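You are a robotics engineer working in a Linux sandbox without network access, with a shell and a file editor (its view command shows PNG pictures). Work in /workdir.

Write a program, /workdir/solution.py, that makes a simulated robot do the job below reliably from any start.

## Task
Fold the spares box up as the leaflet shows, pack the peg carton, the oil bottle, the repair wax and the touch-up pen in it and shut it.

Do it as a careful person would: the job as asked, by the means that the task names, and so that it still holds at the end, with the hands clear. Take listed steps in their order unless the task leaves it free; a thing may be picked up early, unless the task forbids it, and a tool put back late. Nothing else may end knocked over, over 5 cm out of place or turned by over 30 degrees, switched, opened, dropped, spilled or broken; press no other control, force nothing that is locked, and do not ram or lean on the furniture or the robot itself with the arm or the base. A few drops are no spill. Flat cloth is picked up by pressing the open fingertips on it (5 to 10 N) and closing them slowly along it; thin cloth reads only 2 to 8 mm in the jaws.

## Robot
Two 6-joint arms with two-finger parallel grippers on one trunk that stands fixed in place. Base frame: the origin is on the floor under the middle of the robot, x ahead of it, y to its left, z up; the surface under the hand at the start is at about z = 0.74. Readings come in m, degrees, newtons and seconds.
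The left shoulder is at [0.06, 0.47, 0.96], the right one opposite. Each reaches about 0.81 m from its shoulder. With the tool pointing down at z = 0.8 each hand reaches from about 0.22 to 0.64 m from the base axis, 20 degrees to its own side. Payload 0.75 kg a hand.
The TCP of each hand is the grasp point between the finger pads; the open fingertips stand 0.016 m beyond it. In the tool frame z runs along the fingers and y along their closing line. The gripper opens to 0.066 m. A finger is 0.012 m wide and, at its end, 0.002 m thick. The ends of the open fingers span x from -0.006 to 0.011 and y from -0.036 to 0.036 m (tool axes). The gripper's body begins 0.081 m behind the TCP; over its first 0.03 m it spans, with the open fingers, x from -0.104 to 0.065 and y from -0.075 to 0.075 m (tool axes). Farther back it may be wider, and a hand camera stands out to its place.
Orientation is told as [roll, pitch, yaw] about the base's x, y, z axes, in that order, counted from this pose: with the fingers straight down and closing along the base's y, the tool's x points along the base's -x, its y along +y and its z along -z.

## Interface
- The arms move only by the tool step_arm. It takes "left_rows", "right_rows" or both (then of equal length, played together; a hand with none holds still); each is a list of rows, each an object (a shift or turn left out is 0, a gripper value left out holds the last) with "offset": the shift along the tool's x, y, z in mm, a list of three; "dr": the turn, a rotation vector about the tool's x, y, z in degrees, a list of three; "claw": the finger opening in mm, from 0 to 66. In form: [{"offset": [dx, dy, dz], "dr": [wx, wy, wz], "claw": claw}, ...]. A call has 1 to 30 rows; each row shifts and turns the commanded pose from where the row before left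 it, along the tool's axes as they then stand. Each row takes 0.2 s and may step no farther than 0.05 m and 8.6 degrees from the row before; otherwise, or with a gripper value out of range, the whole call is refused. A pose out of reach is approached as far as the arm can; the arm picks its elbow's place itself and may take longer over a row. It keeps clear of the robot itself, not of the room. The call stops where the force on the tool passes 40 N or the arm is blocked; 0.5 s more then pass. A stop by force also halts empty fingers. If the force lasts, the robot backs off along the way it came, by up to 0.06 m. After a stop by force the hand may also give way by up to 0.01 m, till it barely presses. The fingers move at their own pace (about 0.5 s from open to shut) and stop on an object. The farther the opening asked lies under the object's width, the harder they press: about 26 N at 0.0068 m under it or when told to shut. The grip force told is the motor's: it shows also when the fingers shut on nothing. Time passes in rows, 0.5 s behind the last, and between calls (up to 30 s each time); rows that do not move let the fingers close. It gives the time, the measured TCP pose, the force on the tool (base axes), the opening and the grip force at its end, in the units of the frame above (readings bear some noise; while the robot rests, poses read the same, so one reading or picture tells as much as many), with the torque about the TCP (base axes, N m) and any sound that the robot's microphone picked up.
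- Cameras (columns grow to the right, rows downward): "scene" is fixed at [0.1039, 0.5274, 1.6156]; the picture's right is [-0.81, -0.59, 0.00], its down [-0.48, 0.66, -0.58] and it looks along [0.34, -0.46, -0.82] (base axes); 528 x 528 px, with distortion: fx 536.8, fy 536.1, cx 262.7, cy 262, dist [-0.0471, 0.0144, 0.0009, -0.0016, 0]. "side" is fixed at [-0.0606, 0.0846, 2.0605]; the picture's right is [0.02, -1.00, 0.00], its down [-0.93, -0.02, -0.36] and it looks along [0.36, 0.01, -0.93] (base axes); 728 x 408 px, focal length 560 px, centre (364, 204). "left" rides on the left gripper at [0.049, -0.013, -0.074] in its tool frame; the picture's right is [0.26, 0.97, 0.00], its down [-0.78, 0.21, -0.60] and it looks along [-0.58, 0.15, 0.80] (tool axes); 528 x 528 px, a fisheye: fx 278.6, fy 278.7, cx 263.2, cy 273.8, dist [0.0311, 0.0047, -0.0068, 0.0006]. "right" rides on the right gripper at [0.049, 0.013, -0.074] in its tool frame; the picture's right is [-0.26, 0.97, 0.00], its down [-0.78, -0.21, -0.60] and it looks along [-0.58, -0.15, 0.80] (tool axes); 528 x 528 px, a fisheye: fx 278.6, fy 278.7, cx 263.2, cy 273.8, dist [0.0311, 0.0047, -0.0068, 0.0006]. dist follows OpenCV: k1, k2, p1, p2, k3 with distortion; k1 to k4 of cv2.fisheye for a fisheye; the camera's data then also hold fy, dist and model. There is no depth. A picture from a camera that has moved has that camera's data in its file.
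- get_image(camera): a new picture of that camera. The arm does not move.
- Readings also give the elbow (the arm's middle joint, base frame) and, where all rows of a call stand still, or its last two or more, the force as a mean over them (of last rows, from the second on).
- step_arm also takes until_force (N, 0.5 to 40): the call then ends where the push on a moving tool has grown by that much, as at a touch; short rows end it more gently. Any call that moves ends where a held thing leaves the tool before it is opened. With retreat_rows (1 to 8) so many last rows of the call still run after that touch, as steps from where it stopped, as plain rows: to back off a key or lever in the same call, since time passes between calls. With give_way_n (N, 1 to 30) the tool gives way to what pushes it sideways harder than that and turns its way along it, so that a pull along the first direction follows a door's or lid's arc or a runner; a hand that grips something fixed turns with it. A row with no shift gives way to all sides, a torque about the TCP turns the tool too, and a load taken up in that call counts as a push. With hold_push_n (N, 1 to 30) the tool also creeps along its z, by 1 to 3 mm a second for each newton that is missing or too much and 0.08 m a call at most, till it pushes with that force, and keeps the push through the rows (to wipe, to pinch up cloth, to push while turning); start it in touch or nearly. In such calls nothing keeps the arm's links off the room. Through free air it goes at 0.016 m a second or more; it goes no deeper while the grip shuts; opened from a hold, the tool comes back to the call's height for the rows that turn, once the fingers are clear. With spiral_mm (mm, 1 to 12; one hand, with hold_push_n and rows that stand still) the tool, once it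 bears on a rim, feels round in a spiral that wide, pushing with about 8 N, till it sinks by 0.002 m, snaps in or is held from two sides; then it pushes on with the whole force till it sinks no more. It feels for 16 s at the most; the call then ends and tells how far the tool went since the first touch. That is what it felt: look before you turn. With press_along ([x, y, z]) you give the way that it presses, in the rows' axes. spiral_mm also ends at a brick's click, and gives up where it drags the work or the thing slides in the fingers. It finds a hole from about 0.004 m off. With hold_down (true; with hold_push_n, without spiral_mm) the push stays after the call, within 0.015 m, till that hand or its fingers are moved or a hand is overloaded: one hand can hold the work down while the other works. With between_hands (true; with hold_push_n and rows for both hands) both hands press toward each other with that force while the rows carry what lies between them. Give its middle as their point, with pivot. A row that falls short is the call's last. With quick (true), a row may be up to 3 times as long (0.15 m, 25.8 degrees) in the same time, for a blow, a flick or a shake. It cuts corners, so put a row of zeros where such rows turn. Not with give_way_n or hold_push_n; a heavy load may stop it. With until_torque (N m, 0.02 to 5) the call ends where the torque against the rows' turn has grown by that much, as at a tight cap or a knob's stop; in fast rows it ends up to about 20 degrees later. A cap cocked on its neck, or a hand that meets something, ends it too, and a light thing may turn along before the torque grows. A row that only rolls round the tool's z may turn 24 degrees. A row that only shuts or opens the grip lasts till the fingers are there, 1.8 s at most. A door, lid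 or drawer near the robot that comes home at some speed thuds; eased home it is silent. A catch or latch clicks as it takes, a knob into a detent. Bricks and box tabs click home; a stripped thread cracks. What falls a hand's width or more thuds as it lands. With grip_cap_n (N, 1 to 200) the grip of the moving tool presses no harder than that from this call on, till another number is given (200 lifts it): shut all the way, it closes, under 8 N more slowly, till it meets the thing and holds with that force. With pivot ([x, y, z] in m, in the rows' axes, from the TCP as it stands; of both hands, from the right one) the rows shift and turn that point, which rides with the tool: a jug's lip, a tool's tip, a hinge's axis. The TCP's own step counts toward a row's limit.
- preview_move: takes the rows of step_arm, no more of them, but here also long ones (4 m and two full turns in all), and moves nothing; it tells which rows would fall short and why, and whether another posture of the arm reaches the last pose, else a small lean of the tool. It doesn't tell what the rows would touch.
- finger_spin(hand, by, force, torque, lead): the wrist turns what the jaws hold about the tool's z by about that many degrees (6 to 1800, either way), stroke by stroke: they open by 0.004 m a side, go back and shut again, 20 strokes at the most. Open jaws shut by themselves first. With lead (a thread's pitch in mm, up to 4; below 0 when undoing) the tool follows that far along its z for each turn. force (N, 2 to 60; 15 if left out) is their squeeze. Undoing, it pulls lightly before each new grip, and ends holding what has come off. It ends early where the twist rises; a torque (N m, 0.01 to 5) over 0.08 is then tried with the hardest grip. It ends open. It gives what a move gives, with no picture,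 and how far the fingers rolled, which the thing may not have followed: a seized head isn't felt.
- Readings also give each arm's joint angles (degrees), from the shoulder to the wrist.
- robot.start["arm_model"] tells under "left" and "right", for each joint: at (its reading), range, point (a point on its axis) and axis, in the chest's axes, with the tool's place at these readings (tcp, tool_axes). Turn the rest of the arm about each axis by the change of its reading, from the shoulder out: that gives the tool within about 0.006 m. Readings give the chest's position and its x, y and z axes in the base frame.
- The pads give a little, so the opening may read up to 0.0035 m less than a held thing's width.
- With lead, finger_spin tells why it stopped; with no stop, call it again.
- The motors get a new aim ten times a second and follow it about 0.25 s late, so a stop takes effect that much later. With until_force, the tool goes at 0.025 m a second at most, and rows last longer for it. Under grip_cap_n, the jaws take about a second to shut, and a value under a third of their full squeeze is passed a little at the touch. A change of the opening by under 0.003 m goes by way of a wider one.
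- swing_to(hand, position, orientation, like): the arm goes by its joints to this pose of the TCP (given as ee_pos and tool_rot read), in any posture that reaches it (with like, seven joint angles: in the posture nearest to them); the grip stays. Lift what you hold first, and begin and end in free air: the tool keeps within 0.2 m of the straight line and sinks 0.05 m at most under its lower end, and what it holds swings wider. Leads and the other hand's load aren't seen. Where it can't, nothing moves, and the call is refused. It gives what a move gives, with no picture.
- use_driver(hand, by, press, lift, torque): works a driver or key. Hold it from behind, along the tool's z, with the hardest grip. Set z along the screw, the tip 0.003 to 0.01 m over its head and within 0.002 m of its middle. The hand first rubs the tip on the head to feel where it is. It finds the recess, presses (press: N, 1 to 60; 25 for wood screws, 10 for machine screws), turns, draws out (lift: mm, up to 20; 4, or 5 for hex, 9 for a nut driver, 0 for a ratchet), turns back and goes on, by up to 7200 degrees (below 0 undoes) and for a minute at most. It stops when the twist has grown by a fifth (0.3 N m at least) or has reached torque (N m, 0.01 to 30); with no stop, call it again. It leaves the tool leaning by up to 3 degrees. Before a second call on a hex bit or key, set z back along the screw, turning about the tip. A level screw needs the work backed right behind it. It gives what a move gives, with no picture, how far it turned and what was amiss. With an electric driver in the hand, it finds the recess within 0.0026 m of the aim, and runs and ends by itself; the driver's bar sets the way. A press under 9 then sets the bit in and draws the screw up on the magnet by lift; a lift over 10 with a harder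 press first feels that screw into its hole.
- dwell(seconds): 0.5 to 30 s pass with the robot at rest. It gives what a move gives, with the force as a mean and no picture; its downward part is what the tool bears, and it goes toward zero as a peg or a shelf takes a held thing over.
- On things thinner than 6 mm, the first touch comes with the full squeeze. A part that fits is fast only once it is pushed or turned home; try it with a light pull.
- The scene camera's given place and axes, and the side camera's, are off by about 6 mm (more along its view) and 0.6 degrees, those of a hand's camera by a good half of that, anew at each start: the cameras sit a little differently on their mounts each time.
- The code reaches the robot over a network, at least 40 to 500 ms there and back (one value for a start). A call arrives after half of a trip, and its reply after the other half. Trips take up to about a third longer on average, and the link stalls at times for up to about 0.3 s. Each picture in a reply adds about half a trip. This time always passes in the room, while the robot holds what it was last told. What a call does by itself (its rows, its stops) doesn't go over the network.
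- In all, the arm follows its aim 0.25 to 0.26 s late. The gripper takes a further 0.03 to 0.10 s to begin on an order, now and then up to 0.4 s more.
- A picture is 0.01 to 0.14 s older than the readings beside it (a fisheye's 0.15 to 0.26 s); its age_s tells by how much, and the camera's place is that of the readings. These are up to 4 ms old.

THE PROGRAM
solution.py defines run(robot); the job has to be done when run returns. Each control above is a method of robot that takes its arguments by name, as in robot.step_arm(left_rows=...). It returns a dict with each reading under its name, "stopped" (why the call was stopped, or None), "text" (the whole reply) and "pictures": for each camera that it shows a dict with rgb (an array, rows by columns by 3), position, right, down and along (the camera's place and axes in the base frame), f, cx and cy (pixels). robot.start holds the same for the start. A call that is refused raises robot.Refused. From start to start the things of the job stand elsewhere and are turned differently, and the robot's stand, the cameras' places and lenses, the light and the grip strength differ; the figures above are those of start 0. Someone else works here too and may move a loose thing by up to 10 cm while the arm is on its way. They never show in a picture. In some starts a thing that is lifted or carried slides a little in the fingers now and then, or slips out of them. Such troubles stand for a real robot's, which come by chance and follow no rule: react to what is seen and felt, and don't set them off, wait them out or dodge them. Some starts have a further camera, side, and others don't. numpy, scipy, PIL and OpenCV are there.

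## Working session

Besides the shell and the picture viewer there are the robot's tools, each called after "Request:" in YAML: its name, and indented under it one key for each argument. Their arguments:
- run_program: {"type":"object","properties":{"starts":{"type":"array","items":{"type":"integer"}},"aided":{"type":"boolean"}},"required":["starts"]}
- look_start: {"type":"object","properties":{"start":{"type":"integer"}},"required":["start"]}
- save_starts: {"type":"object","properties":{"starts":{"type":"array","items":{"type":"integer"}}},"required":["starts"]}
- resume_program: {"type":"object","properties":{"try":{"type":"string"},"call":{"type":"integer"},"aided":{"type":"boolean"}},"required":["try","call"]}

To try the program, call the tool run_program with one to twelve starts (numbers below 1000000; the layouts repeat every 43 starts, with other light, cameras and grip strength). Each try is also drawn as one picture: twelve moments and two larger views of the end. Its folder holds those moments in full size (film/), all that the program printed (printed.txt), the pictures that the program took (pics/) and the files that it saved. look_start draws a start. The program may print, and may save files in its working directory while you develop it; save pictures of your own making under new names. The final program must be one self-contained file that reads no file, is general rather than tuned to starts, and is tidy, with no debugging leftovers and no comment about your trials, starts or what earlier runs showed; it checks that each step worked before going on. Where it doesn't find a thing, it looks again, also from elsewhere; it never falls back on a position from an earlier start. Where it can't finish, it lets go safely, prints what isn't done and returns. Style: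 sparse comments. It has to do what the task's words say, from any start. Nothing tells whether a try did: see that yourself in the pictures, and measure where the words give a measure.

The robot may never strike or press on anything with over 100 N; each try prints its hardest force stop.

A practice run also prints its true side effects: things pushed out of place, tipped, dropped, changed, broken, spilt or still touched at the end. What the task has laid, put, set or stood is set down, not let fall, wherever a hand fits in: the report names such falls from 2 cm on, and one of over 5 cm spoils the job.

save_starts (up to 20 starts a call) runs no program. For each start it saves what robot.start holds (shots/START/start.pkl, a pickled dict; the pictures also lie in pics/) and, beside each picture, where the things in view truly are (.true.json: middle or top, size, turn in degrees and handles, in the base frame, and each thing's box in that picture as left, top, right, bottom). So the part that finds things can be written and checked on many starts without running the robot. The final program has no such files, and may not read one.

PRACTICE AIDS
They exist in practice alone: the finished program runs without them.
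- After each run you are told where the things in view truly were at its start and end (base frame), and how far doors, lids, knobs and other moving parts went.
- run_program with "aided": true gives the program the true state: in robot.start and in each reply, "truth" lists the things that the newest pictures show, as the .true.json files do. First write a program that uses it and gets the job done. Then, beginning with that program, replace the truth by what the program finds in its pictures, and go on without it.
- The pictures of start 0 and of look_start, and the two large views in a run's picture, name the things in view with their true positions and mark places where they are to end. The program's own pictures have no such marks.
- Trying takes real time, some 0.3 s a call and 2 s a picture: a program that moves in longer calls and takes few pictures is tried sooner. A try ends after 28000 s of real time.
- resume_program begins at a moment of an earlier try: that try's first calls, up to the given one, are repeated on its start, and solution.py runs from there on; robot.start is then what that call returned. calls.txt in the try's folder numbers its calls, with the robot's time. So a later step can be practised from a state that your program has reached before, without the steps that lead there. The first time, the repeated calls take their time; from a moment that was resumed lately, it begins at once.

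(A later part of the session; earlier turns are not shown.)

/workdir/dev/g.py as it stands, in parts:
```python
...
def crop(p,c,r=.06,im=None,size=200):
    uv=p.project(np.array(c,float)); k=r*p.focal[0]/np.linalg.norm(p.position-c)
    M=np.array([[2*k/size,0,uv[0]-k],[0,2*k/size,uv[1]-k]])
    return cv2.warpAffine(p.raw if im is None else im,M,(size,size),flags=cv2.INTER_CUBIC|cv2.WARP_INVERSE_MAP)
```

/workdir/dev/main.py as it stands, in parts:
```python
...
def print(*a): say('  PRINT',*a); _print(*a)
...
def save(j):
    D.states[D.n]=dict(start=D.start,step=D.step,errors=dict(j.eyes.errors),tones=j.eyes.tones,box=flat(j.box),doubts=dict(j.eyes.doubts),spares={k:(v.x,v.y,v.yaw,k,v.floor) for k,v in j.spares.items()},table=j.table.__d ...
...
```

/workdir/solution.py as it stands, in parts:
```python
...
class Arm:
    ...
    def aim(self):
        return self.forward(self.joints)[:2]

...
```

```bash
cd /workdir && cat src/b_box.py | head -120; cat src/f_eyes.py
```

```text
# The box's frame, in mm: x to the far side wall, y to the front wall, z up from the table.
CARD = 3.0
HALF_X, HALF_Y, WALL = 91.5, 76.6, 48.2


def mirrored(half):
    return half + [(-x, y) for x, y in reversed(half)]


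def blank_panels():
    """Each panel's parent, crease (a point, and the way out from it) and flat outline."""
    panels = {
        'base': (None, (0, 0), (1, 0), mirrored([(91.5, -76.6), (91.5, 76.6)])),
        'front': ('base', (0, 76.6), (0, 1), mirrored([(92.5, 76.6), (92.5, 124.8)])),
        'rim': ('front', (0, 124.8), (0, 1), mirrored([(88.8, 124.8), (88.8, 131.4)])),
        'inner': ('rim', (0, 131.4), (0, 1), mirrored([(88.8, 131.4), (85.8, 175.8)])),
        'back': ('base', (0, -76.6), (0, -1), mirrored([(92.5, -124.8), (92.5, -76.6)])),
        'lid': ('back', (0, -124.8), (0, -1), mirrored([(87.7, -267), (87.7, -124.8)])),
        'flap': ('lid', (0, -267), (0, -1), mirrored([(71, -307), (82, -267)])),
    }
    for s, tag in ((1, 'far'), (-1, 'near')):
        for name, parent, point, out, outline in (
            ('side', 'base', (91.5, 0), (1, 0), [(91.5, -73.3), (139.8, -73.3), (139.8, 73.3), (91.5, 73.3)]),
            ('front ear', f'{tag} side', (116, 73.3), (0, 1),
             [(94.5, 73.3), (137.6, 73.3), (137.6, 112.5), (127.5, 131.7), (94.5, 131.7)]),
            ('back ear', f'{tag} side', (116, -73.3), (0, -1),
             [(94.5, -127.2), (128, -127.2), (137.6, -109), (137.6, -73.3), (94.5, -73.3)]),
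            ('wing', 'lid', (87.7, -195), (1, 0),
             [(87.7, -259.5), (127.2, -245), (127.2, -172), (116, -151), (104, -138), (96, -132), (87.7, -130)]),
            ('tab', 'inner', (50, 175.8), (0, 1), [(31, 175.8), (69, 175.8), (65, 178.6), (35, 178.6)]),
        ):
            panels[f'{tag} {name}'] = (parent, (s * point[0], point[1]), (s * out[0], out[1]),
                                       [(s * x, y) for x, y in outline[::s]])
    return panels


def inside(outline, points, margin=0.0):
    sides = ConvexHull(outline).equations
    return np.all(points[:, :2] @ sides[:, :2].T + sides[:, 2] <= margin, axis=1)


def grid(outline):
    ticks = [np.linspace(a, b, int((b - a) / 4) + 2) for a, b in zip(np.min(outline, 0), np.max(outline, 0))]
    points = corners(*ticks, [0])
    return points[inside(outline, points, 1)] * MM


PANELS = blank_panels()
GRIDS = {name: grid(panel[3]) for name, panel in PANELS.items()}
SIDE = {1: 'far', -1: 'near'}


def ear(s, end):
    return f"{SIDE[s]} {'front' if end > 0 else 'back'} ear"


@dataclass
class Place:
    x: float
    y: float
    yaw: float

    @property
    def axes(self):
        return rz(self.yaw)

    def at(self, x, y, z):
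        return np.array([self.x, self.y, TABLE]) + self.axes @ [x, y, z] * MM

    def local(self, point):
        return (point - [self.x, self.y, TABLE]) @ self.axes / MM

    def moved(self, x, y, yaw):
        return replace(self, x=self.x + x * MM, y=self.y + y * MM, yaw=self.yaw + yaw)


@dataclass
class Box(Place):
    folds: dict

    def folded(self, folds):
        return replace(self, folds={**self.folds, **folds})

    def frames(self):
        """For each panel, the motion from the flat blank's middle plane (m) to the base frame."""
        frames = {None: (self.axes, self.at(0, 0, CARD / 2))}
        for name, (parent, point, out, _) in PANELS.items():
            rot, shift = frames[parent]
            fold = turn(np.radians(self.folds.get(name, 0.0)) * np.array([out[1], -out[0], 0.0]))
            pivot = np.array([*point, 0.0]) * MM
            frames[name] = (rot @ fold, shift + rot @ (pivot - fold @ pivot))
        return frames

    def on(self, panel, x, y, z=0.0):
        rot, shift = self.frames()[panel]
        return rot @ [x, y, z] * MM + shift

    def raised(self, *but):
        """What a hand has to keep clear of: the raised card, but for the named panels."""
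        if self.folds.get('inner', 0) > 70:
            but += ('near front ear', 'far front ear')
        points = self.points(*but)
        return cKDTree(points[points[:, 2] > TABLE + 0.012]), 0.009

    def points(self, *but):
        return np.vstack([GRIDS[name] @ rot.T + shift for name, (rot, shift) in self.frames().items()
                          if name and name not in but])

    def marks(self):
        points = self.local(self.points())[::15] * MM
        return points, np.zeros(len(points), int)


def block(x, y, z):
    return corners(*(np.linspace(a, b, int((b - a) / step) + 1) for (a, b), step in zip((x, y, z), (4.5, 4.5, 7))))


def disc(radius, z):


MOUNT_SPREAD = np.array([0.003] * 3 + [0.007] * 3)
JOINT_SPREAD = np.radians([2, 1, 1, 4, 2, 3])
SLIP_SPREAD = np.array([0.0007] * 3 + [0.002] * 3)
PLACE = {'x': 30, 'y': 30, 'yaw': 10}


def nudged(box, changes):
    """The box with its place (mm, degrees) and folds changed by so much."""
    folds = {name: box.folds[name] + changes.get(name, 0) for name in NAMES}
    return box.moved(*(changes.get(key, 0) for key in PLACE)).folded(folds)


def locate(pictures, layers, thing, shift, twist):
    """The place within so many mm and degrees where each part of the thing covers the best pixels of its layer."""
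    points, parts = thing.marks()
    while shift > 2:
        moves = corners(*(np.linspace(-span, span, 9) for span in (shift, shift, twist)))
        options = [thing.moved(*move) for move in moves]
        places = np.array([points @ option.axes.T + option.at(0, 0, 0) for option in options], np.float32)
        scores = -1e-4 * norm(moves / [shift, shift, twist])
        for picture, own in zip(pictures, layers):
            blur = max(shift / 8 * MM * picture.focal[0] / norm(picture.position - thing.at(0, 0, 0)), 0.5)
            blurred = [cv2.GaussianBlur(np.float32(layer), (0, 0), blur) for layer in own]
            scores += cover(picture, blurred, places, parts)
        thing, shift, twist = options[scores.argmax()], shift / 2, twist / 2.2
    return thing


def cover(picture, layers, points, parts):
    shares = [picture.shows(layer, points[..., parts == part, :]).mean(-1) for part, layer in enumerate(layers)]
    return np.average(shares, 0, np.sqrt(np.bincount(parts)))


def card_layers(pictures):
    return [[0.3 * picture.card - picture.green - 0.3 * picture.white] for picture in pictures]


def likeliest_fold(pictures, box, name, doubt):
    def score(angle):
        option, kin = box.folded({name: angle}), family(name)
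        card, points = Card(option), option.points(*set(NAMES) - set(kin))[::3]
        total = -((angle - box.folds[name]) / doubt) ** 2
        for picture in pictures:
            edges = Outline(picture, card, 1.5, kin)
            total += np.sum((edges.best()[1] - 0.4) * ~edges.covered) - 0.3 * picture.shows(picture.green, points).sum()
        return total
    step = 1 if name in ('back', 'lid', 'front') else 2.5
    least = max(box.folds[name] - 3.5 * doubt, -15 if 'ear' in name else 0)
    return box.folded({name: max(np.arange(least, box.folds[name] + 2 * doubt, step), key=score)})


CELL = 0.004
CELLS = np.dstack(np.meshgrid(np.arange(0.12, 0.8, CELL), np.arange(-0.68, 0.58, CELL), TABLE, indexing='ij'))


def key_colour(picture, name):
    return picture.colours[next(iter(LOOKS[name]))[0]]


def spare_layers(picture, spare):
    """For each part of the spare, how well each pixel suits it. Print and stripes count as what surrounds them."""
    size = 2 * int(0.005 * picture.focal[0] / norm(picture.position - spare.at(0, 0, 20))) + 3
    masks = [np.any([picture.colours[colour] for colour in colours], 0) for colours in LOOKS[spare.name]]
    return [np.where(cv2.morphologyEx(np.uint8(mask), cv2.MORPH_CLOSE, np.ones((size, size))),
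                     0.8 + 0.2 * key_colour(picture, spare.name), -1.0 * picture.green) for mask in masks]


def match_spare(pictures, guess, shift=16, twist=25):
    """How well the pictures from above show the spare near the guess (above 0 if they do), and where."""
    pictures = [picture for picture in pictures if picture.overlooks(guess.at(0, 0, 0))]
    layers = [spare_layers(picture, guess) for picture in pictures]
    spare = locate(pictures, layers, guess, shift, twist)
    points, parts = spare.points(), spare.marks()[1]
    covers = np.array([cover(picture, own, points, parts) for picture, own in zip(pictures, layers)])
    keyed = np.array([picture.shows(key_colour(picture, spare.name), points).mean() for picture in pictures])
    return np.maximum(covers - 0.5 + 8 * np.minimum(keyed - 0.06, 0), 0).sum(), spare


def find_spare(pictures, name, allowed, guess=None):
    """The spare at its likeliest place among the allowed cells, or None."""
    votes = sum(p.shows(key_colour(p, name), CELLS + 0.014 * UP) * p.overlooks(CELLS) for p in pictures)
    votes, found = ndimage.gaussian_filter(votes, 3.5) * allowed, [(0.08, None)]
    if guess:
        worth, spare = match_spare(pictures, guess)
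        found.append((worth + min(worth, 0.1), spare))
    while len(found) < 20 and votes.max() > 0.08 and max(worth for worth, _ in found) < 0.18 + 0.02 * len(pictures):
        spot = CELLS[np.unravel_index(votes.argmax(), votes.shape)]
        votes *= norm(CELLS - spot) > 0.06
        found += [match_spare(pictures, Spare(*spot[:2], yaw, name), 30, 40) for yaw in range(0, 360, 90)]
    return max(found, key=lambda option: option[0])[1]


class Table:
    """The table's edges and what else stands on it."""

    def __init__(self, pictures, things):
        votes = sum(p.shows(p.green, CELLS) * (1 if p.arm else 0.5) for p in pictures)
        self.near = np.percentile([CELLS[column.argmax(), 0, 0] for column in (votes > 2.5).T if column.any()], 20)
        self.right = np.percentile([CELLS[0, row.argmax(), 1] for row in votes > 2.5 if row.any()], 20)
        on_top = (CELLS[..., 0] > self.near + 0.015) & (CELLS[..., 1] > self.right + 0.015)
        loose = cKDTree(np.vstack([thing.points()[:, :2] for thing in things])).query(CELLS[..., :2])[0] < 0.005
        taken = ndimage.binary_opening(on_top & (votes < 0.9) & ~loose, np.ones((5, 5)))
        white = sum(p.shows(p.white, CELLS) for p in pictures) > 2
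        labels, count = ndimage.label(taken)
        depth, heights = ndimage.distance_transform_edt(taken) * CELL, np.zeros(taken.shape)
        for part in (labels == label for label in range(1, count + 1)):
            if white[part].mean() > 0.5 and CELLS[part][:, 0].mean() > self.near + 0.35:
                heights[part] = np.minimum(2 * depth[part], 0.27)  # a leaflet, leaning back
            else:
                heights[part] = 0.09 if part.sum() * CELL ** 2 > 0.016 else 0.04
        inner = ndimage.minimum_filter(heights, 3)
        shell = [CELLS[(heights > z) & (inner < z + 0.006)] + z * UP for z in np.arange(0, 0.27, 0.005)]
        self.clutter = cKDTree(np.vstack(shell))
        self.free = ~taken & (CELLS[..., 0] > self.near) & (CELLS[..., 1] > self.right)


class Eyes:
    """Keeps track of the box, and of the errors in what the cameras and the joints tell."""

    def __init__(self, rig):
        self.rig = rig
        self.arms = {arm.name: arm for arm in rig.arms}
        self.fixed = [name for name in rig.robot.start['pictures'] if name not in self.arms]
        self.errors = {name: np.zeros(12) for name in [*self.arms, *self.fixed]}
        self.tones = {name: [] for name in self.errors}
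        self.box = self.before = Box(0.4, -0.05, 0, dict.fromkeys(NAMES, 0.0))
        self.doubts = {}
        self.pictures = []
        self.brink = -np.inf

    def picture(self, name):
        reading = self.rig.robot.get_image(camera=name)
        picture = Picture(name, reading['pictures'][name], self.arms.get(name), self.tones[name])
        self.settle(picture)
        return picture

    def settle(self, picture):
        picture.position, picture.axes = picture.pose(self.errors[picture.name] + np.r_[picture.slip, np.zeros(6)])

    def fit(self, pictures, box, spreads, reaches, calibrate=False, panels=NAMES):
        """Bring the card's edges onto those in the pictures. Spreads tell what may change, and how readily."""
        keys, cameras = list(spreads), sorted({picture.name for picture in pictures}) * calibrate
        mounts = [np.r_[MOUNT_SPREAD * (1 if name in self.arms else 2.5), JOINT_SPREAD] for name in cameras]
        spread = np.concatenate([list(spreads.values()), *[SLIP_SPREAD] * len(pictures), *mounts])
        state = np.concatenate([np.zeros(len(keys)), *[picture.slip for picture in pictures],
                                *[self.errors[name] for name in cameras]])
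        slips = len(keys) + np.arange(6 * len(pictures)).reshape(-1, 6)
        errors = dict(zip(cameras, len(keys) + slips.size + np.arange(12 * len(cameras)).reshape(-1, 12)))
        fitted = box
        for reach in reaches:
            card, varied = Card(fitted), [Card(nudged(fitted, {key: 0.01})) for key in keys]
            information, pull = np.diag(spread ** -2.0), -state / spread ** 2
            for picture, own in zip(pictures, slips):
                edges = Outline(picture, card, reach, panels)
                miss, worth = edges.best()
                points = card.place(edges.panel, edges.local)
                slope = np.stack([((picture.project(points + 1e-5 * axis) - edges.pixels) * edges.across).sum(1) / 1e-5
                                  for axis in np.eye(3)], 1)
                poses = [picture.pose(self.errors[picture.name] + step) for step in 1e-4 * np.eye(13, 12, -1)]
                motions = np.array([np.r_[position - poses[0][0], axes @ turn_between(poses[0][1], axes)]
                                    for position, axes in poses[1:]]) / 1e-4
                by_camera = -np.c_[slope, np.cross(points - picture.position, slope)] @ motions.T
                by_box = [((other.place(edges.panel, edges.local) - points) * slope).sum(1) / 0.01 for other in varied]
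                columns = np.r_[:len(keys), own, errors.get(picture.name, own[:0])]
                jacobian = np.column_stack([*by_box, by_camera[:, :6], by_camera])[:, :len(columns)]
                noise = (0.5 + (0.3 + reach / 5) * edges.scale) * np.where(edges.outer, 1, 2.5)
                weight = (worth > 0.3) * worth / (1 + (miss / (edges.reach / 2.5)) ** 2) / (2 * noise) ** 2
                information[np.ix_(columns, columns)] += jacobian.T * weight @ jacobian
                pull[columns] += jacobian.T * weight @ miss
            state = state + np.linalg.solve(information, pull)
            fitted = nudged(box, dict(zip(keys, state)))
            self.errors.update({name: state[columns] for name, columns in errors.items()})
            for picture, own in zip(pictures, slips):
                picture.slip = state[own]
                self.settle(picture)
        return fitted

    def agreement(self, pictures, box, reach):
        """The share of the box's outline that the pictures bear out, less for card that isn't there."""
        outlines = [Outline(picture, Card(box), reach) for picture in pictures]
        worth = np.concatenate([e.best()[1][e.outer & e.steep & ~e.covered & np.all(e.backdrop > self.brink, 1)]
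                                for e in outlines])
        absent = max(picture.shows(picture.green, box.points()[::3]).mean() for picture in pictures)
        return worth.sum() / (len(worth) + 10) - 2 * max(absent - 0.012 * reach, 0)

    def find_blank(self, pictures):
        layers = card_layers(pictures)
        boxes = [self.fit(pictures, locate(pictures, layers, self.box.moved(*move), 110, 25), PLACE, (15, 8, 4))
                 for move in corners((-40, 40), (-90, 90), (-25, 25))]
        box = max(boxes, key=lambda box: self.agreement(pictures, box, 5))
        if self.agreement(pictures, box, 5) < 0.35:
            return False
        self.box, self.pictures = box, pictures
        return True

    def calibrate(self, pictures):
        """Find the flat blank and learn the errors of cameras and joints from it. True if the pictures agree."""
        if not (self.find_blank([picture for picture in pictures if not picture.arm]) or self.find_blank(pictures[:2])):
            return False
        for picture in pictures:
            if picture in self.pictures:
                continue
            self.settle(picture)
            if picture.arm and sum(other.arm is picture.arm for other in self.pictures) < 2:
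                self.fit([picture], self.box, {}, (30, 25, 20, 14, 9, 6, 4), True)
            self.pictures.append(picture)
            self.box = self.fit(self.pictures, self.box, PLACE, (10, 6, 3, 2), True)
        return self.agreement(pictures, self.box, 2) > 0.55

    def expect(self, folds, place=None):
        """Note what the hands are about to change."""
        self.before = self.box
        self.box = (Box(*place, self.box.folds) if place else self.box).folded(folds)
        self.doubts.update(dict.fromkeys(folds, 30))

    def fix(self, folds):
        self.box = self.before = self.box.folded(folds)
        self.doubts = {name: doubt for name, doubt in self.doubts.items() if name not in folds}

    def look(self):
        self.pictures = [self.picture(name) for name in (*self.arms, 'scene')]
        self.box = self.before = self.track(self.pictures)
        self.doubts = dict.fromkeys(self.doubts, 7)

    def glance(self, arm):
        """Take up a small shift of the box, as the hand that is to work on it sees it."""
        picture = self.picture(arm.name)
        self.box = self.fit([picture], self.box, {'x': 4, 'y': 4, 'yaw': 1.5}, (8, 4, 2))
        if self.agreement([picture], self.box, 3) < 0.3:
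            raise Failed('the box is not where it was')
        return picture

    def track(self, pictures):
        changed = [name for name, doubt in self.doubts.items() if doubt > 10]
        steady = [name for name in NAMES if not any(name in family(other) for other in changed)]
        half_done = self.box.folded({name: (self.box.folds[name] + self.before.folds[name]) / 2 for name in changed})
        best = (0.4, None)
        for shift, guess in itertools.product((0, 40, 130), (self.box, half_done, self.before)):
            box = locate(pictures, card_layers(pictures), guess, shift, shift / 3)
            box = self.fit(pictures, box, PLACE, (14, 10, 6, 3), panels=steady)
            for name in sorted(self.doubts, key=NAMES.index):
                box = likeliest_fold(pictures, box, name, self.doubts[name])
            box = self.fit(pictures, box, {**PLACE, **dict.fromkeys(self.doubts, 4)}, (3, 2, 1))
            best = max(best, (self.agreement(pictures, box, 2) - 0.03 * bool(best[1]), box), key=lambda found: found[0])
            if best[0] > (0.58 if guess is self.before else 1 if 'lid' in changed else 0.68):
                break
        if best[1] is None:
            raise Failed('the box is not to be seen')
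        return best[1]
```

```bash
cd /workdir && ls runs/075_start104/pics | grep png | tail -12 | tr '\n' ' '; python3 - <<'E'
from PIL import Image, ImageDraw
import glob
L=['runs/074_start104/pics/722_right.png']
for r in ['075_start104','074_start101','074_start102','074_start103','074_start105','074_start106','074_start141']:
    f=sorted(glob.glob(f'runs/{r}/pics/*_right.png')); L.append(f[-2])
W=420
im=Image.new('RGB',(W*4,W*2))
for i,n in enumerate(L):
    p=Image.open(n).convert('RGB').crop((190,230,390,430)).resize((W,W),Image.LANCZOS); ImageDraw.Draw(p).text((4,4),n[5:],fill='yellow'); im.paste(p,(i%4*W,i//4*W))
im.save('/tmp/a.png')
E
for d in runs/06[2789]_start* runs/074_start*; do python3 - $d <<'E'
import sys
L=[l.split() for l in open(sys.argv[1]+'/calls.txt')]
s=''.join(l[3][0] for l in L)
i=s.rfind('gpssssssssss')
print(sys.argv[1][5:], s[i-8:i+1], end=' | ')
E
done
```

```text
687_left.png 688_right.png 689_scene.png 695_left.png 705_left.png 710_left.png 711_right.png 712_scene.png 718_right.png 735_left.png 736_right.png 737_scene.png 062_start28  | 062_start29 gggpspssg | 062_start30 gggpspssg | 062_start31 gggpspssg | 062_start32 gggpspssg | 062_start33 gggpspssg | 062_start34 gggpspssg | 062_start35 gggpspssg | 067_start36 gggpspssg | 067_start37 gggpspssg | 067_start38 pspsspssg | 067_start39 gggpspssg | 067_start40 gggpspssg | 067_start41 gggpspssg | 067_start42 gggpspssg | 067_start71 pspsspssg | 068_start73 gggpspssg | 068_start86 gggpspssg | 068_start87 gggpspssg | 068_start88 gggpspssg | 068_start89 gggpspssg | 068_start90 gggpspssg | 068_start91 gggpspssg | 068_start92 gggpspssg | 069_start100  | 069_start93 gggpspssg | 069_start94 gggpspssg | 069_start95 gggpspssg | 069_start96 gggpspssg | 069_start97 gggpspssg | 069_start98 pspsspssg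 | 069_start99 gggpspssg | 074_start101 gggpspssg | 074_start102 gggpspssg | 074_start103 gggpspssg | 074_start104 gggpspssg | 074_start105 gggpspssg | 074_start106 gggpspssg | 074_start141 gggpspssg | 074_start143 gggpspssg | 
```

View /tmp/a.png

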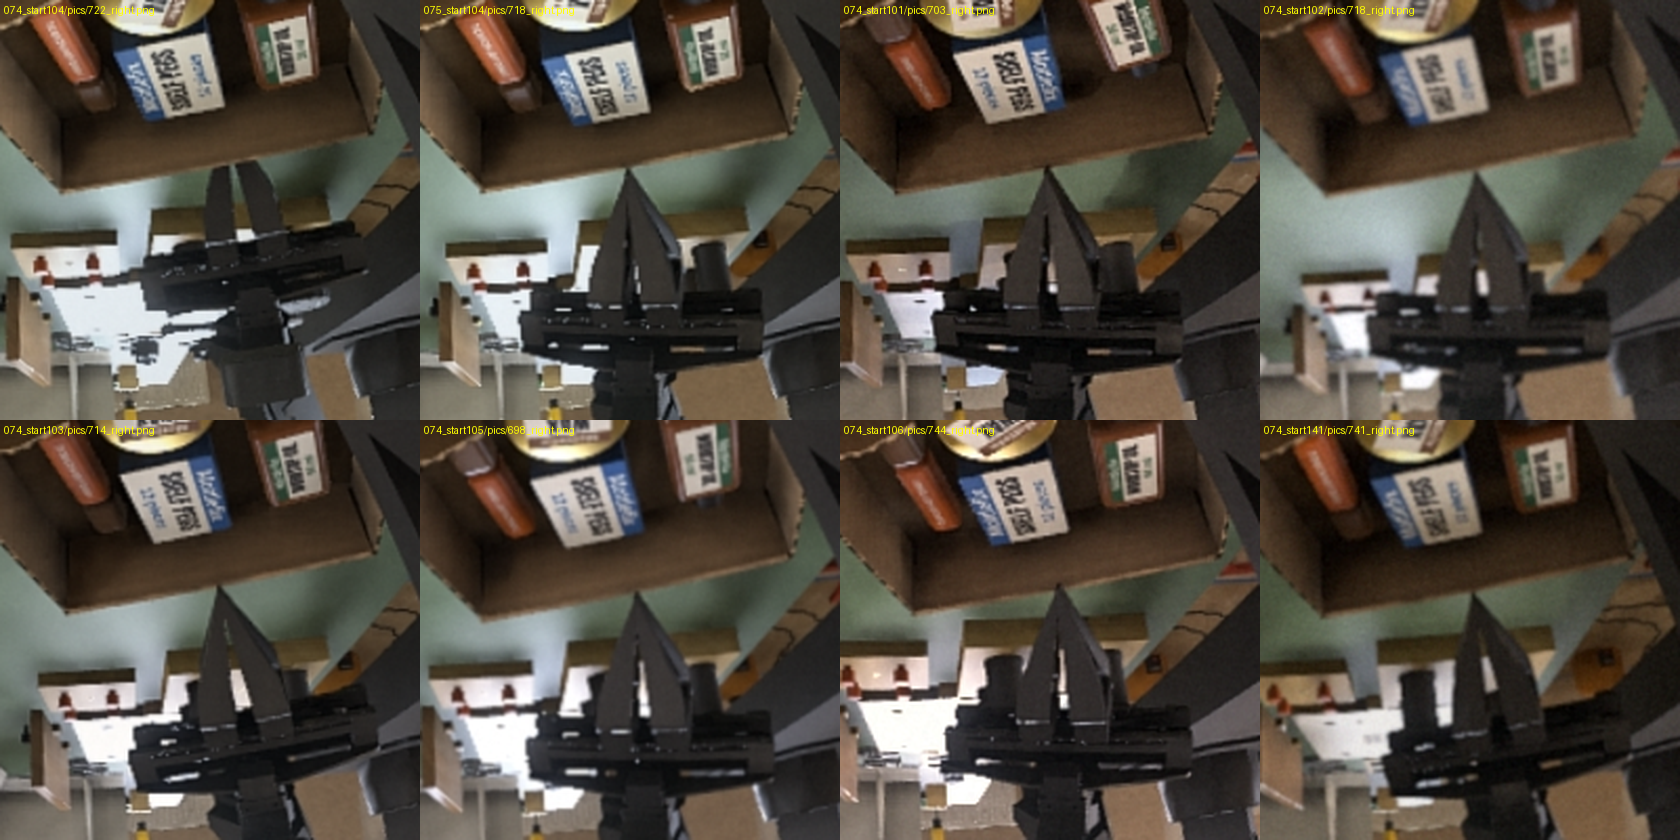

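```bash
cd /workdir && for d in runs/05[5-9]_start* runs/06[0-6]_start* runs/07[05]_start*; do [ -f $d/trace.txt ] && awk -v d=${d#runs/} '/^shut/{f=1;n=0} f&&/^#/{n++; if($4 ~ /,85$/ || $4 ~ /,5[45]$/){s=s" ["$3" "$4" "$6"]"; c++} if(c>=2){print d,s; exit}}' $d/trace.txt; done | sed 's/|R[^]]*//g'; sed -n '/def rows/,/def take_over/p' src/c_arm.py; sed -n '/def take_over/,$p' src/c_arm.py
```

```text
055_start1  [L-2,71,87 aim-2,68,85 F-1,0,-1] [L-2,73,52 aim-2,68,55 F0,-1,7]
055_start2  [L-1,68,85 aim-2,68,85 F0,0,0] [L-1,68,55 aim-2,68,55 F1,0,9]
055_start3  [L4,69,85 aim0,68,85 F0,0,0] [L2,70,54 aim-1,70,55 F0,2,10]
055_start6  [L1,74,81 aim-2,69,85 F1,0,0] [L1,74,50 aim-2,69,55 F0,0,10]
055_start7  [L4,69,80 aim2,67,85 F1,0,0] [L4,68,55 aim2,67,55 F-1,0,10]
055_start9  [L2,66,91 aim0,68,85 F1,0,-1] [L2,69,56 aim0,68,55 F1,-1,6]
057_start11  [L1,68,86 aim0,69,85 F0,0,0] [L1,68,55 aim0,69,55 F0,0,10]
057_start13  [L4,73,83 aim-1,68,85 F1,0,-1] [L1,72,54 aim-1,68,55 F0,2,10]
057_start14  [L1,71,84 aim0,69,85 F0,-1,0] [L1,71,54 aim0,69,55 F-1,1,9]
057_start15  [L-1,70,84 aim2,69,85 F1,0,-1] [L-1,69,56 aim1,69,55 F-1,1,8]
057_start16  [L0,68,81 aim1,70,85 F1,-1,-1] [L0,69,54 aim1,70,55 F0,-1,10]
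057_start18  [L-2,65,86 aim0,68,85 F1,0,-1] [L-2,66,56 aim0,68,55 F0,0,9]
057_start19  [L3,68,84 aim0,67,85 F0,0,-1] [L0,70,54 aim0,67,55 F-1,1,10]
059_start17  [L-1,66,85 aim0,68,85 F0,-1,0] [L-1,66,55 aim0,68,55 F1,-1,10]
059_start43  [L1,70,83 aim0,70,85 F0,1,-1] [L2,69,55 aim0,70,55 F-1,1,10]
059_start44  [L2,69,87 aim1,68,85 F1,0,0] [L1,68,54 aim1,68,55 F-1,2,10]
059_start45  [L1,70,85 aim-1,67,85 F0,0,1] [L-1,70,55 aim0,68,55 F-1,2,7]
059_start47  [L-1,72,53 aim-1,68,54 F0,1,9] [L-1,72,53 aim-1,68,54 F-1,1,10]
059_start51  [L-1,68,89 aim0,70,85 F1,0,-1] [L-1,69,55 aim0,70,55 F-1,0,10]
059_start53  [L-1,66,86 aim-1,68,85 F1,0,0] [L-2,67,55 aim-1,68,55 F-1,0,9]
059_start55  [L-2,62,88 aim0,69,85 F1,-2,-1] [L-1,63,53 aim0,66,55 F2,-3,7]
060_start46  [L4,73,82 aim0,69,85 F1,-1,-1] [L1,72,54 aim0,69,55 F1,0,8]
060_start48  [L3,67,86 aim1,68,85 F0,0,-1] [L4,67,54 aim1,68,55 F1,-2,7]
060_start49  [L1,69,85 aim-2,68,85 F1,-1,-1] [L0,70,54 aim-2,68,55 F2,-4,9]
060_start50  [L3,71,84 aim1,68,85 F0,0,-2] [L1,71,53 aim1,68,55 F0,0,10]
060_start52  [L0,67,83 aim0,68,85 F0,0,0] [L0,67,56 aim0,68,55 F0,2,10]
060_start54  [L0,71,83 aim-1,69,85 F0,0,0] [L-1,70,54 aim-1,69,55 F-1,2,10]
060_start56  [L2,70,84 aim1,68,85 F1,-1,0] [L1,70,54 aim1,68,55 F0,1,9]
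060_start62  [L3,68,85 aim0,68,85 F1,0,0] [L2,68,54 aim0,68,55 F1,1,12]
063_start30  [L3,66,86 aim1,66,85 F0,1,-1] [L2,65,56 aim1,66,55 F0,2,9]
065_start30  [L1,69,79 aim0,67,85 F0,0,-1] [L1,68,56 aim1,68,55 F0,1,13]
066_start30  [L1,68,81 aim0,67,85 F0,0,-1] [L1,68,56 aim1,68,55 F-1,2,14]
075_start104  [L4,71,84 aim0,68,85 F0,1,0] [L4,69,55 aim0,68,55 F0,1,11]
    def rows(self, steps):
        rows = []
        for i, (q, claw, push) in enumerate(steps):
            self.slack = np.clip(self.slack + (q - self.joints) / np.radians(0.25), -1, 1) * (i < len(steps) - 1)
            self.joints, self.claw, self.push = q, claw, push
            row, self.command = self.row(self.command, q + FRICTION * self.slack + self.trim, push, (0.049, 8.5))
            rows.append({**row, 'claw': float(claw)})
        return rows
    def take_over(self):
        """Go on from the measured pose."""
        self.command = (self.tcp, self.tool)
        self.joints = self.angles + self.error
        self.slack = np.zeros(6)
        self.trim = np.zeros(6)
        self.push = np.zeros(3)

    def learn_sag(self):
        """At rest in free air: what the joints lag beyond their friction is sag, and so is a share of the rest."""
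        lag = self.angles + self.error - self.joints
        self.sag = np.clip(self.sag + lag - 0.8 * np.clip(lag, -FRICTION - 0.004, FRICTION + 0.004), -0.04, 0.04)

    def forward(self, q):
        frames = [rz(np.degrees(q[0]))]
        for axis, angle in zip((ry, ry, rz, ry, rz), np.degrees(q[1:])):
            frames.append(frames[-1] @ axis(angle))
        elbow = self.shoulder + frames[1] @ UPPER_ARM
        wrist = elbow + frames[2][:, 2] * FOREARM
        tip = wrist + frames[5] @ (TIP + HAND * UP)
        axes = np.array([frame[:, k] for frame, k in zip(frames, (2, 1, 1, 2, 1, 2))])
        levers = np.cross(axes, tip - [self.shoulder, self.shoulder, elbow, wrist, wrist, wrist])
        return tip, frames[5], levers

    def inverse(self, tip, axes, like):
        """The joint angles nearest to the given ones, or None."""
        d = tip - axes @ (TIP + HAND * UP) - self.shoulder
        upper, far = norm(UPPER_ARM), norm(d)
        if far > REACH:
            return None
        slope = np.arctan2(np.hypot(d[0], d[1]), d[2])
        q0 = np.arctan2(d[1], d[0])
        q1 = slope - np.arccos((upper ** 2 + far ** 2 - FOREARM ** 2) / (2 * upper * far))
        q1 -= np.arctan2(UPPER_ARM[0], UPPER_ARM[2])
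        q2 = slope + np.arccos((FOREARM ** 2 + far ** 2 - upper ** 2) / (2 * FOREARM * far)) - q1
        w = (rz(np.degrees(q0)) @ ry(np.degrees(q1 + q2))).T @ axes
        options = [np.array([q0, q1, q2, np.arctan2(s * w[1, 2], s * w[0, 2]), s * np.arccos(np.clip(w[2, 2], -1, 1)),
                             np.arctan2(s * w[2, 1], -s * w[2, 0])]) for s in (1, -1)]
        options = [q for q in options if np.all(q > LOW) and np.all(q < HIGH)]
        return min(options, key=lambda q: norm(q - like), default=None)

    def pose(self, error=None):
        """Where the fingertips truly are, and the hand's axes."""
        told, told_axes, _ = self.forward(self.angles)
        tip, axes, _ = self.forward(self.angles + (self.error if error is None else error))
        return tip + self.tcp + self.tool @ TIP - told, axes @ told_axes.T @ self.tool

    def aim(self):
        return self.forward(self.joints)[:2]

    def path(self, ways, q=None, claw=None):
        """Joint angles, opening and push for each row, or None where the arm can't follow."""
        q, claw, push = self.joints if q is None else q, self.claw if claw is None else claw, self.push
        steps = []
        for way in ways:
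            q0, (tip, axes, _) = q, self.forward(q)
            claw = claw if way.claw is None else way.claw
            if way.by_joints is not None:
                poses = [self.forward(q0 + (way.by_joints - q0) * t) for t in np.linspace(0, 1, 7)]
                shift = 6 * max(norm(a[0] - b[0]) for a, b in zip(poses, poses[1:]))
                spin = 6 * max(norm(turn_between(a[1], b[1])) for a, b in zip(poses, poses[1:]))
                spin = max(spin, np.abs(way.by_joints - q0).max() / 2)
            else:
                line = np.zeros(3) if way.at is None else way.at - tip
                twist = np.zeros(3) if way.axes is None else turn_between(axes, way.axes)
                shift, spin = norm(line), norm(twist)
            count = int(np.ceil(max(way.rows, shift / MM / way.pace, np.degrees(spin) / 6.5)))
            for t in np.arange(1, count + 1) / count:
                if way.by_joints is not None:
                    q = q0 + (way.by_joints - q0) * t
                else:
                    before, q = q, self.inverse(tip + line * t, axes @ turn(twist * t), q)
                    if q is None or np.abs(q - before).max() > 0.6:
                        return None
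                steps.append((q, claw, push + (way.push - push) * t))
            push = np.array(way.push, float)
        return steps

    def row(self, last, q, push, limits=(np.inf, np.inf)):
        """The row from one commanded pose to the next, which makes up for the joints' softness and errors."""
        tip, axes, _ = self.forward(q - self.error - self.sag + self.forward(q)[2] @ push / STIFFNESS)
        shift, twist = last[1].T @ (tip - axes @ TIP - last[0]), turn_between(last[1], axes)
        share = 1 / max(1, norm(shift) / limits[0], np.degrees(norm(twist)) / limits[1])
        return ({'offset': (shift * share / MM).tolist(), 'dr': np.degrees(twist * share).tolist()},
                (last[0] + last[1] @ shift * share, last[1] @ turn(twist * share)))

    def rows(self, steps):
        rows = []
        for i, (q, claw, push) in enumerate(steps):
            self.slack = np.clip(self.slack + (q - self.joints) / np.radians(0.25), -1, 1) * (i < len(steps) - 1)
            self.joints, self.claw, self.push = q, claw, push
            row, self.command = self.row(self.command, q + FRICTION * self.slack + self.trim, push, (0.049, 8.5))
            rows.append({**row, 'claw': float(claw)})
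        return rows
```

```bash
cd /workdir && sed -n 1,112p src/c_arm.py; cat src/i_pack.py
```

```text
TIP = np.array([0.0025, 0.0, 0.016])
UPPER_ARM = np.array([0.0595, 0.0, 0.3])
FOREARM, HAND, REACH = 0.3, 0.1998, 0.601
LOW = np.radians([-170, -100, 12, -168, -100, -168])
HIGH = np.radians([170, 67.5, 172, 168, 121, 168])
STIFFNESS = np.array([55, 265, 240, 40, 125, 10.0])
FRICTION = np.radians([0.2, 0.92, 0.45, 0.25, 0.3, 0.3])
SAG = np.radians([0, 0.3, 0, 0, 0.15, 0])
DOWN = np.diag([-1.0, 1.0, -1.0])
OPEN = 66.0


def hand_parts(side, claw):
    """Convex parts of a hand, from the middle between its fingertips."""
    finger = np.vstack([corners((-3, 8), (0, 2.2), [16]), corners((-20, 16), (3, 18), [-20]),
                        corners((-31, 25), (6, 27), [-50]), corners((-22, 17), (7, 27), [-78])]) + [0, claw / 2, 0]
    parts = [
        finger, finger * [1, -1, 1],
        corners((-20, 15), (-75, 75), (-103, -79)),
        corners((-35, 20), (-25, 25), (-135, -100)),
        corners((-70, -30), (-12, 12), (-130, -110)),
        np.array([[x, y, z] for x, z in ((-117, -118), (-100, -91), (-62, -110), (-78, -138)) for y in (-22, 22)]),
        corners((40, 65), (-13 * side - 11, -13 * side + 11), (-97, -74)),
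        np.array([[34 * cos(a), 34 * sin(a), z] for a in range(0, 360, 45) for z in (-135, -222)]),
    ]
    return [part * MM - TIP for part in parts]


@dataclass
class Way:
    """A waypoint of the fingertips; what is left out stays as it was."""
    at: np.ndarray = None
    axes: np.ndarray = None
    claw: float = None
    push: tuple = (0, 0, 0)
    rows: int = 1
    pace: float = 30
    by_joints: np.ndarray = None


class Arm:
    def __init__(self, name, reading):
        self.name = name
        self.side = 1 if name == 'left' else -1
        self.shoulder = np.array([0.06, 0.47 * self.side, 0.96])
        self.senses = np.array([-self.side, 1, 1, -self.side, 1, -self.side])
        self.error, self.sag = np.zeros(6), SAG
        self.claw = OPEN
        self.read(reading)
        self.take_over()

    def read(self, reading):
        name = self.name
        self.tcp = np.array(reading[f'{name}_ee_pos'])
        self.tool = Rotation.from_euler('xyz', reading[f'{name}_tool_rot'], degrees=True).as_matrix() @ DOWN
        self.angles = np.radians(np.delete(reading[f'{name}_joint angles'], 2)) * self.senses
        self.width = reading[f'{name}_grip_width'] / MM
        self.force = np.array(reading[f'{name}_force'])

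    def take_over(self):
        """Go on from the measured pose."""
        self.command = (self.tcp, self.tool)
        self.joints = self.angles + self.error
        self.slack = np.zeros(6)
        self.trim = np.zeros(6)
        self.push = np.zeros(3)

    def learn_sag(self):
        """At rest in free air: what the joints lag beyond their friction is sag, and so is a share of the rest."""
        lag = self.angles + self.error - self.joints
        self.sag = np.clip(self.sag + lag - 0.8 * np.clip(lag, -FRICTION - 0.004, FRICTION + 0.004), -0.04, 0.04)

    def forward(self, q):
        frames = [rz(np.degrees(q[0]))]
        for axis, angle in zip((ry, ry, rz, ry, rz), np.degrees(q[1:])):
            frames.append(frames[-1] @ axis(angle))
        elbow = self.shoulder + frames[1] @ UPPER_ARM
        wrist = elbow + frames[2][:, 2] * FOREARM
        tip = wrist + frames[5] @ (TIP + HAND * UP)
        axes = np.array([frame[:, k] for frame, k in zip(frames, (2, 1, 1, 2, 1, 2))])
        levers = np.cross(axes, tip - [self.shoulder, self.shoulder, elbow, wrist, wrist, wrist])
        return tip, frames[5], levers

    def inverse(self, tip, axes, like):
        """The joint angles nearest to the given ones, or None."""
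        d = tip - axes @ (TIP + HAND * UP) - self.shoulder
        upper, far = norm(UPPER_ARM), norm(d)
        if far > REACH:
            return None
        slope = np.arctan2(np.hypot(d[0], d[1]), d[2])
        q0 = np.arctan2(d[1], d[0])
        q1 = slope - np.arccos((upper ** 2 + far ** 2 - FOREARM ** 2) / (2 * upper * far))
        q1 -= np.arctan2(UPPER_ARM[0], UPPER_ARM[2])
        q2 = slope + np.arccos((FOREARM ** 2 + far ** 2 - upper ** 2) / (2 * FOREARM * far)) - q1
        w = (rz(np.degrees(q0)) @ ry(np.degrees(q1 + q2))).T @ axes
        options = [np.array([q0, q1, q2, np.arctan2(s * w[1, 2], s * w[0, 2]), s * np.arccos(np.clip(w[2, 2], -1, 1)),
                             np.arctan2(s * w[2, 1], -s * w[2, 0])]) for s in (1, -1)]
        options = [q for q in options if np.all(q > LOW) and np.all(q < HIGH)]
        return min(options, key=lambda q: norm(q - like), default=None)

    def pose(self, error=None):
        """Where the fingertips truly are, and the hand's axes."""
        told, told_axes, _ = self.forward(self.angles)
        tip, axes, _ = self.forward(self.angles + (self.error if error is None else error))
        return tip + self.tcp + self.tool @ TIP - told, axes @ told_axes.T @ self.tool

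    def aim(self):
        return self.forward(self.joints)[:2]

    def path(self, ways, q=None, claw=None):


# Where the hands look from: x, y, z, lean, tilt, spin.
TOURS = {
    'right': [(0.33, -0.25, 0.97, 0, 0, -90), (0.38, -0.06, 0.95, 20, 0, -90), (0.45, -0.25, 0.87, 0, -10, -90),
              (0.30, -0.15, 0.86, 20, 0, -45), (0.42, -0.10, 0.85, 40, 0, 0), (0.34, -0.15, 0.87, 10, -10, 60),
              (0.35, -0.26, 0.85, 0, 0, 0), (0.40, -0.20, 0.87, 50, -10, -60), (0.34, -0.32, 0.92, 10, 0, -30)],
    'left': [(0.33, 0.25, 0.98, 0, 0, 90), (0.47, 0.22, 0.95, 0, -5, 90), (0.45, 0.05, 0.92, 20, -10, 90),
             (0.28, 0.08, 0.91, 10, 0, 90), (0.33, -0.05, 0.86, 30, 0, 45), (0.42, -0.08, 0.85, 45, -10, 0),
             (0.32, -0.02, 0.86, 15, 0, 0), (0.38, -0.02, 0.87, 15, -20, -60), (0.36, 0.12, 0.93, 0, -10, -90),
             (0.36, 0.18, 0.94, 10, 0, 0)],
}
# The carton comes last: the fingers that set it down push its neighbours toward free room.
SLOTS = {'repair wax': (4, -46), 'oil bottle': (-48, 0), 'touch-up pen': (56, -2), 'peg carton': (8, 17)}


class Packer(Folder):
    """Finding and moving the spares."""

    def tour(self, arm):
        for *spot, lean, tilt, spin in TOURS[arm.name]:
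            try:
                self.begin(arm, [[Way(np.array(spot), self.box.axes.T @ self.hand(arm, lean, tilt, spin), OPEN)]])
            except NoRoom:
                continue
            yield self.eyes.picture(arm.name)

    def mind(self, *but):
        """Tell the planner what stands on the table."""
        spares = [(cKDTree(spare.points()), 0.002 if spare.floor else 0.008)
                  for name, spare in self.spares.items() if name not in but]
        self.rig.obstacles = [(self.table.clutter, 0.012), *spares]

    def search(self, *names):
        """Look for spares all over the table, from one place after another."""
        pictures = []
        for picture in self.tour(self.left):
            pictures.append(picture)
            if len(pictures) == 1:
                pictures += [self.eyes.picture(name) for name in (*self.eyes.fixed, 'right')]
                continue
            names = [name for name in names
                     if not self.note(find_spare(pictures, name, self.table.free, self.spares.get(name)))]
            if not names:
                return self.mind()
        raise Failed(f'the {names[0]} is nowhere to be seen')

    def note(self, spare):
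        if spare:
            x, y, _ = self.box.local(spare.at(0, 0, 0))
            self.spares[spare.name] = replace(spare, floor=CARD * (abs(x) < HALF_X and abs(y) < HALF_Y))
        return spare

    def sighted(self, spare, picture=None):
        """Note where the left hand sees a spare that should lie under it."""
        around = self.table.free & (norm(CELLS - spare.at(0, 0, 0)) < 0.13)
        return self.note(find_spare([picture or self.eyes.picture('left')], spare.name, around, spare))

    def peer(self):
        """Look down into the box and note how the spares lie in it."""
        poses = [self.hand(self.left, lean, -8, spin) for lean in (12, 0, 24) for spin in (0, 180, 90)]
        views = [[Way(self.box.at(0, 0, 25) - axes @ [0.025, -0.013, 0.12], axes, OPEN)] for axes in poses]
        self.make_way(self.right, AFAR)
        self.begin(self.left, views)
        picture = self.eyes.glance(self.left)
        lost = [name for name, spare in self.spares.items() if spare.floor and not self.sighted(spare, picture)]
        if lost:
            self.search(*lost)

    def grasp(self, spare, lean, tilt, spin, claw, lift=0.0):
        axes = spare.axes @ rz(spin) @ ry(lean) @ rx(tilt) @ DOWN
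        _, width, height = SIZES[spare.name]
        low = height / 2 - 7 + abs(sin(lean)) * 5.5 + abs(sin(tilt)) * width / 2
        middle = height / 2 + 1
        tip = spare.at(0, 0, spare.floor + middle + lift) + axes[:, 2] / axes[2, 2] * (low - middle) * MM
        return Way(tip, axes, claw, pace=12)

    def grasps(self, spare):
        """The ways to take hold of a spare where it lies, the upright ones first."""
        spins = range(0, 360, 30 if spare.name == 'repair wax' else 180)
        holds = itertools.product((0, 12, -12, 24, -24, 32, -32), (0, 10, -10, 20, -20), spins)
        for hold in sorted(holds, key=lambda hold: abs(hold[0]) + 3 * abs(hold[1])):
            for play in (24, 13):
                claw = min(SIZES[spare.name][1] + play, OPEN)
                ways = [self.grasp(spare, *hold, claw, 45), self.grasp(spare, *hold, claw)]
                if any(room > -0.004 for room, _, _ in self.rig.options(self.left, [ways], self.box.raised())):
                    yield hold, ways
                    break

    def transfers(self, spare, hold, take, goals, lift):
        """Plans to carry a spare. In the box it touches down where there is most room, and slides to its place."""
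        L, width, (lean, _, spin) = self.left, SIZES[spare.name][1], hold
        for goal, flip in itertools.product(goals, (0, 180)):
            def there(height, claw=None, short=0):
                place = goal.moved(*self.box.axes[:2, 1] * short, 0) if goal.floor else goal
                return self.grasp(place, lean, 0, flip, claw, height)
            up, over = self.grasp(spare, *hold, None, lift), replace(there(lift, None, 8), pace=18)
            for carry in ([replace(up, at=(up.at + over.at) / 2, pace=18), over], [over]):
                ways = [*take, Way(claw=width, rows=5), up, *carry, there(30, None, 8),
                        replace(there(4, None, 8), pace=7), replace(there(2), pace=4),
                        replace(there(0), push=-4 * UP, rows=2), Way(claw=width + 6, rows=4), there(55)]
                steps = next((option[2] for option in self.rig.options(L, [ways]) if option[0] > -0.004), None)
                if steps and self.load_room(spare, take[-1], steps[len(L.path(take, steps[0][0])):]) > 0.004:
                    yield goal.moved(0, 0, flip - spin), ways

    def load_room(self, spare, grasp, steps):
        load = (spare.points() - grasp.at) @ grasp.axes
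        poses = [self.left.forward(q) for q, _, _ in steps[10:]]
        return min(self.table.clutter.query(load @ axes.T + tip)[0].min() for tip, axes, _ in poses)

    def reach_for(self, spare, goals, lift):
        """Bring the left hand over a spare, and return the goal it can be carried to and the rest of the plan."""
        for hold, take in self.grasps(spare):
            for goal, ways in itertools.islice(self.transfers(spare, hold, take, goals, lift), 1):
                with suppress(NoRoom):
                    return goal, self.begin(self.left, [ways])
        raise NoRoom(f'the left hand has no way to carry the {spare.name}')

    def transfer(self, name, goals, lift):
        """Pick a spare up and set it down at one of the goals, or back where it was if the carrying is stopped."""
        L = self.left
        for _ in range(5):
            self.mind(name)
            spare = self.spares[name]
            goal, ways = self.reach_for(spare, goals, lift)
            self.settle(L)
            seen = self.sighted(spare)
            if not seen:
                self.search(name)
            elif np.percentile(cKDTree(spare.points()).query(seen.points())[0], 95) < 0.005:
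                break
        else:
            raise Failed(f'the {name} is not where it seemed')
        self.move({L: [replace(ways[0], at=ways[0].at + seen.at(0, 0, 0) - spare.at(0, 0, 0)), Way(claw=0, rows=5)]})
        if L.width < 8:
            raise Failed(f'the fingers missed the {name}')
        try:
            self.move({L: ways[2:-5]})
        except Failed:
            if L.width > SIZES[name][1] - 6:
                self.move({L: [Way(np.r_[L.aim()[0][:2], ways[2].at[2]]), ways[2], replace(ways[0], claw=0)]})
            raise
        self.settle(L)
        self.move({L: ways[-5:]})
        self.note(goal)
        self.mind()

    def settle(self, arm):
        self.rig.correct(arm)
        self.move({arm: [Way()]})

    def packed(self, name):
        """Whether a spare lies clear of the wings and the flap, and not on one that went in before it."""
        if not self.spares[name].floor:
            return False
        points = self.box.local(self.spares[name].points())[:, :2]
        under = [cKDTree(self.box.local(self.spares[other].points())[:, :2])
                 for other in itertools.takewhile(name.__ne__, SLOTS)]
        return (np.all(points > (-82, -82)) and np.all(points < (82, 58))
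                and all(np.mean(tree.query(points)[0] < 2.5) < 0.08 for tree in under))

    def pack(self, name):
        self.make_way(self.right, AFAR)
        self.transfer(name, [Spare(*self.box.at(*SLOTS[name], 0)[:2], self.box.yaw + 90, name, CARD)], WALL + 15)
        self.peer()

    def set_aside(self, name, zone):
        """Move a spare to the nearest free place outside the zone."""
        spare, goals = self.spares[name], []
        others = cKDTree(np.vstack([other.points() for other in self.spares.values() if other is not spare]))
        spots = CELLS[::3, ::3][self.table.free[::3, ::3]]
        spots = spots[(spots[:, 0] > self.table.near + 0.06) & (norm((spots - self.left.shoulder)[:, :2]) < 0.61)]
        for spot, yaw in itertools.product(spots[spots[:, 1] < 0.35], (0, 45, 90, 135)):
            goal = Spare(*spot[:2], yaw, name)
            points = goal.points()[::2]
            room = min(tree.query(points)[0].min() - margin
                       for tree, margin in ((zone, 0.014), (others, 0.018), (self.table.clutter, 0.018)))
            if room > 0:
                goals.append((norm(spot - spare.at(0, 0, 0)) - 8 * min(room, 0.02), goal))
        self.transfer(name, [goal for _, goal in sorted(goals, key=lambda option: option[0])[:20]], 40)
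        if not self.sighted(self.spares[name]):
            self.search(name)
```

```bash
cd /workdir; free -m; for r in 055 057 059 060 062 067 068 069 074 075; do echo $r $(ls -d runs/${r}_* | wc -l) $(stat -c %y runs/${r}_*/solution.py | sort | head -1 | cut -c12-16) $(stat -c %y runs/${r}_*/film.png | sort | cut -c12-16 | tr '\n' ' '); done
python3 - <<'E'
import glob,re,collections
# depth of the holding hand below its aim, once it bears
out=collections.defaultdict(list)
for f in glob.glob('/workdir/runs/0[567]*/trace.txt'):
    if int(f.split('/')[3][:3])<55: continue
    tag=None; seen=False
    for l in open(f):
        if not l.startswith(('#','swing')): tag=l.split()[0] if l.split() else None; seen=False; continue
        if seen or not l.startswith('#'): continue
        for m in re.finditer(r'([LR])(-?\d+),(-?\d+),(-?\d+) aim(-?\d+),(-?\d+),(-?\d+) w([\d.]+) F(-?\d+),(-?\d+),(-?\d+)',l):
            if int(m[11])>=5: out[tag].append(int(m[7])-int(m[4])); seen=True
for k,v in out.items(): print(k,len(v),sorted(v)[:2],sorted(v)[-6:])
E
```

```text
               total        used        free      shared  buff/cache   available
Mem:            3987         366        3658          13         171        3620
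Swap:              0           0           0
055 8 04:08 00:00 00:00 00:00 00:00 00:00 00:00 00:00 00:00
057 12 05:41 00:00 00:00 00:00 00:00 00:00 00:00 00:00 00:00 00:00
059 8 06:58 00:00 00:00 00:00 00:00 00:00 00:00 00:00 00:00
060 8 07:53 00:00 00:00 00:00 00:00 00:00 00:00 00:00 00:00
062 8 09:01 00:00 00:00 00:00 00:00 00:00 00:00 00:00 00:00
067 8 11:41 00:00 00:00 00:00 00:00 00:00 00:00 00:00 00:00
068 8 12:12 00:00 00:00 00:00 00:00 00:00 00:00 00:00 00:00
069 8 12:47 00:00 00:00 00:00 00:00 00:00 00:00 00:00 00:00
074 8 14:51 00:00 00:00 00:00 00:00 00:00 00:00 00:00 00:00
075 1 15:28 00:00
bring 73 [-1, -1] [3, 3, 3, 3, 4, 6]
ease_side 75 [-3, -2] [2, 3, 3, 3, 3, 3]
fold_side 79 [-1, -1] [2, 2, 2, 3, 3, 4]
fold_ear 152 [-2, -2] [2, 3, 3, 3, 3, 3]
ease_front 39 [-1, -1] [2, 2, 2, 2, 2, 3]
raise_front 41 [-1, -1] [2, 2, 2, 3, 3, 3]
crease_rim 38 [-1, -1] [2, 2, 2, 2, 2, 2]
roll_front 41 [-2, -2] [2, 2, 2, 2, 2, 2]
press_front 38 [0, 0] [3, 3, 3, 4, 48, 49]
pinch_ear 74 [-1, -1] [3, 3, 3, 3, 3, 3]
raise_back 34 [-2, -2] [1, 1, 1, 1, 1, 1]
bend 111 [-1, -1] [3, 3, 4, 4, 4, 4]
wring 88 [-1, -1] [3, 3, 3, 3, 3, 3]
pack 6 [-17, -7] [-17, -7, 0, 2, 3, 7]
shut 39 [-2, -1] [2, 2, 2, 3, 3, 5]
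```

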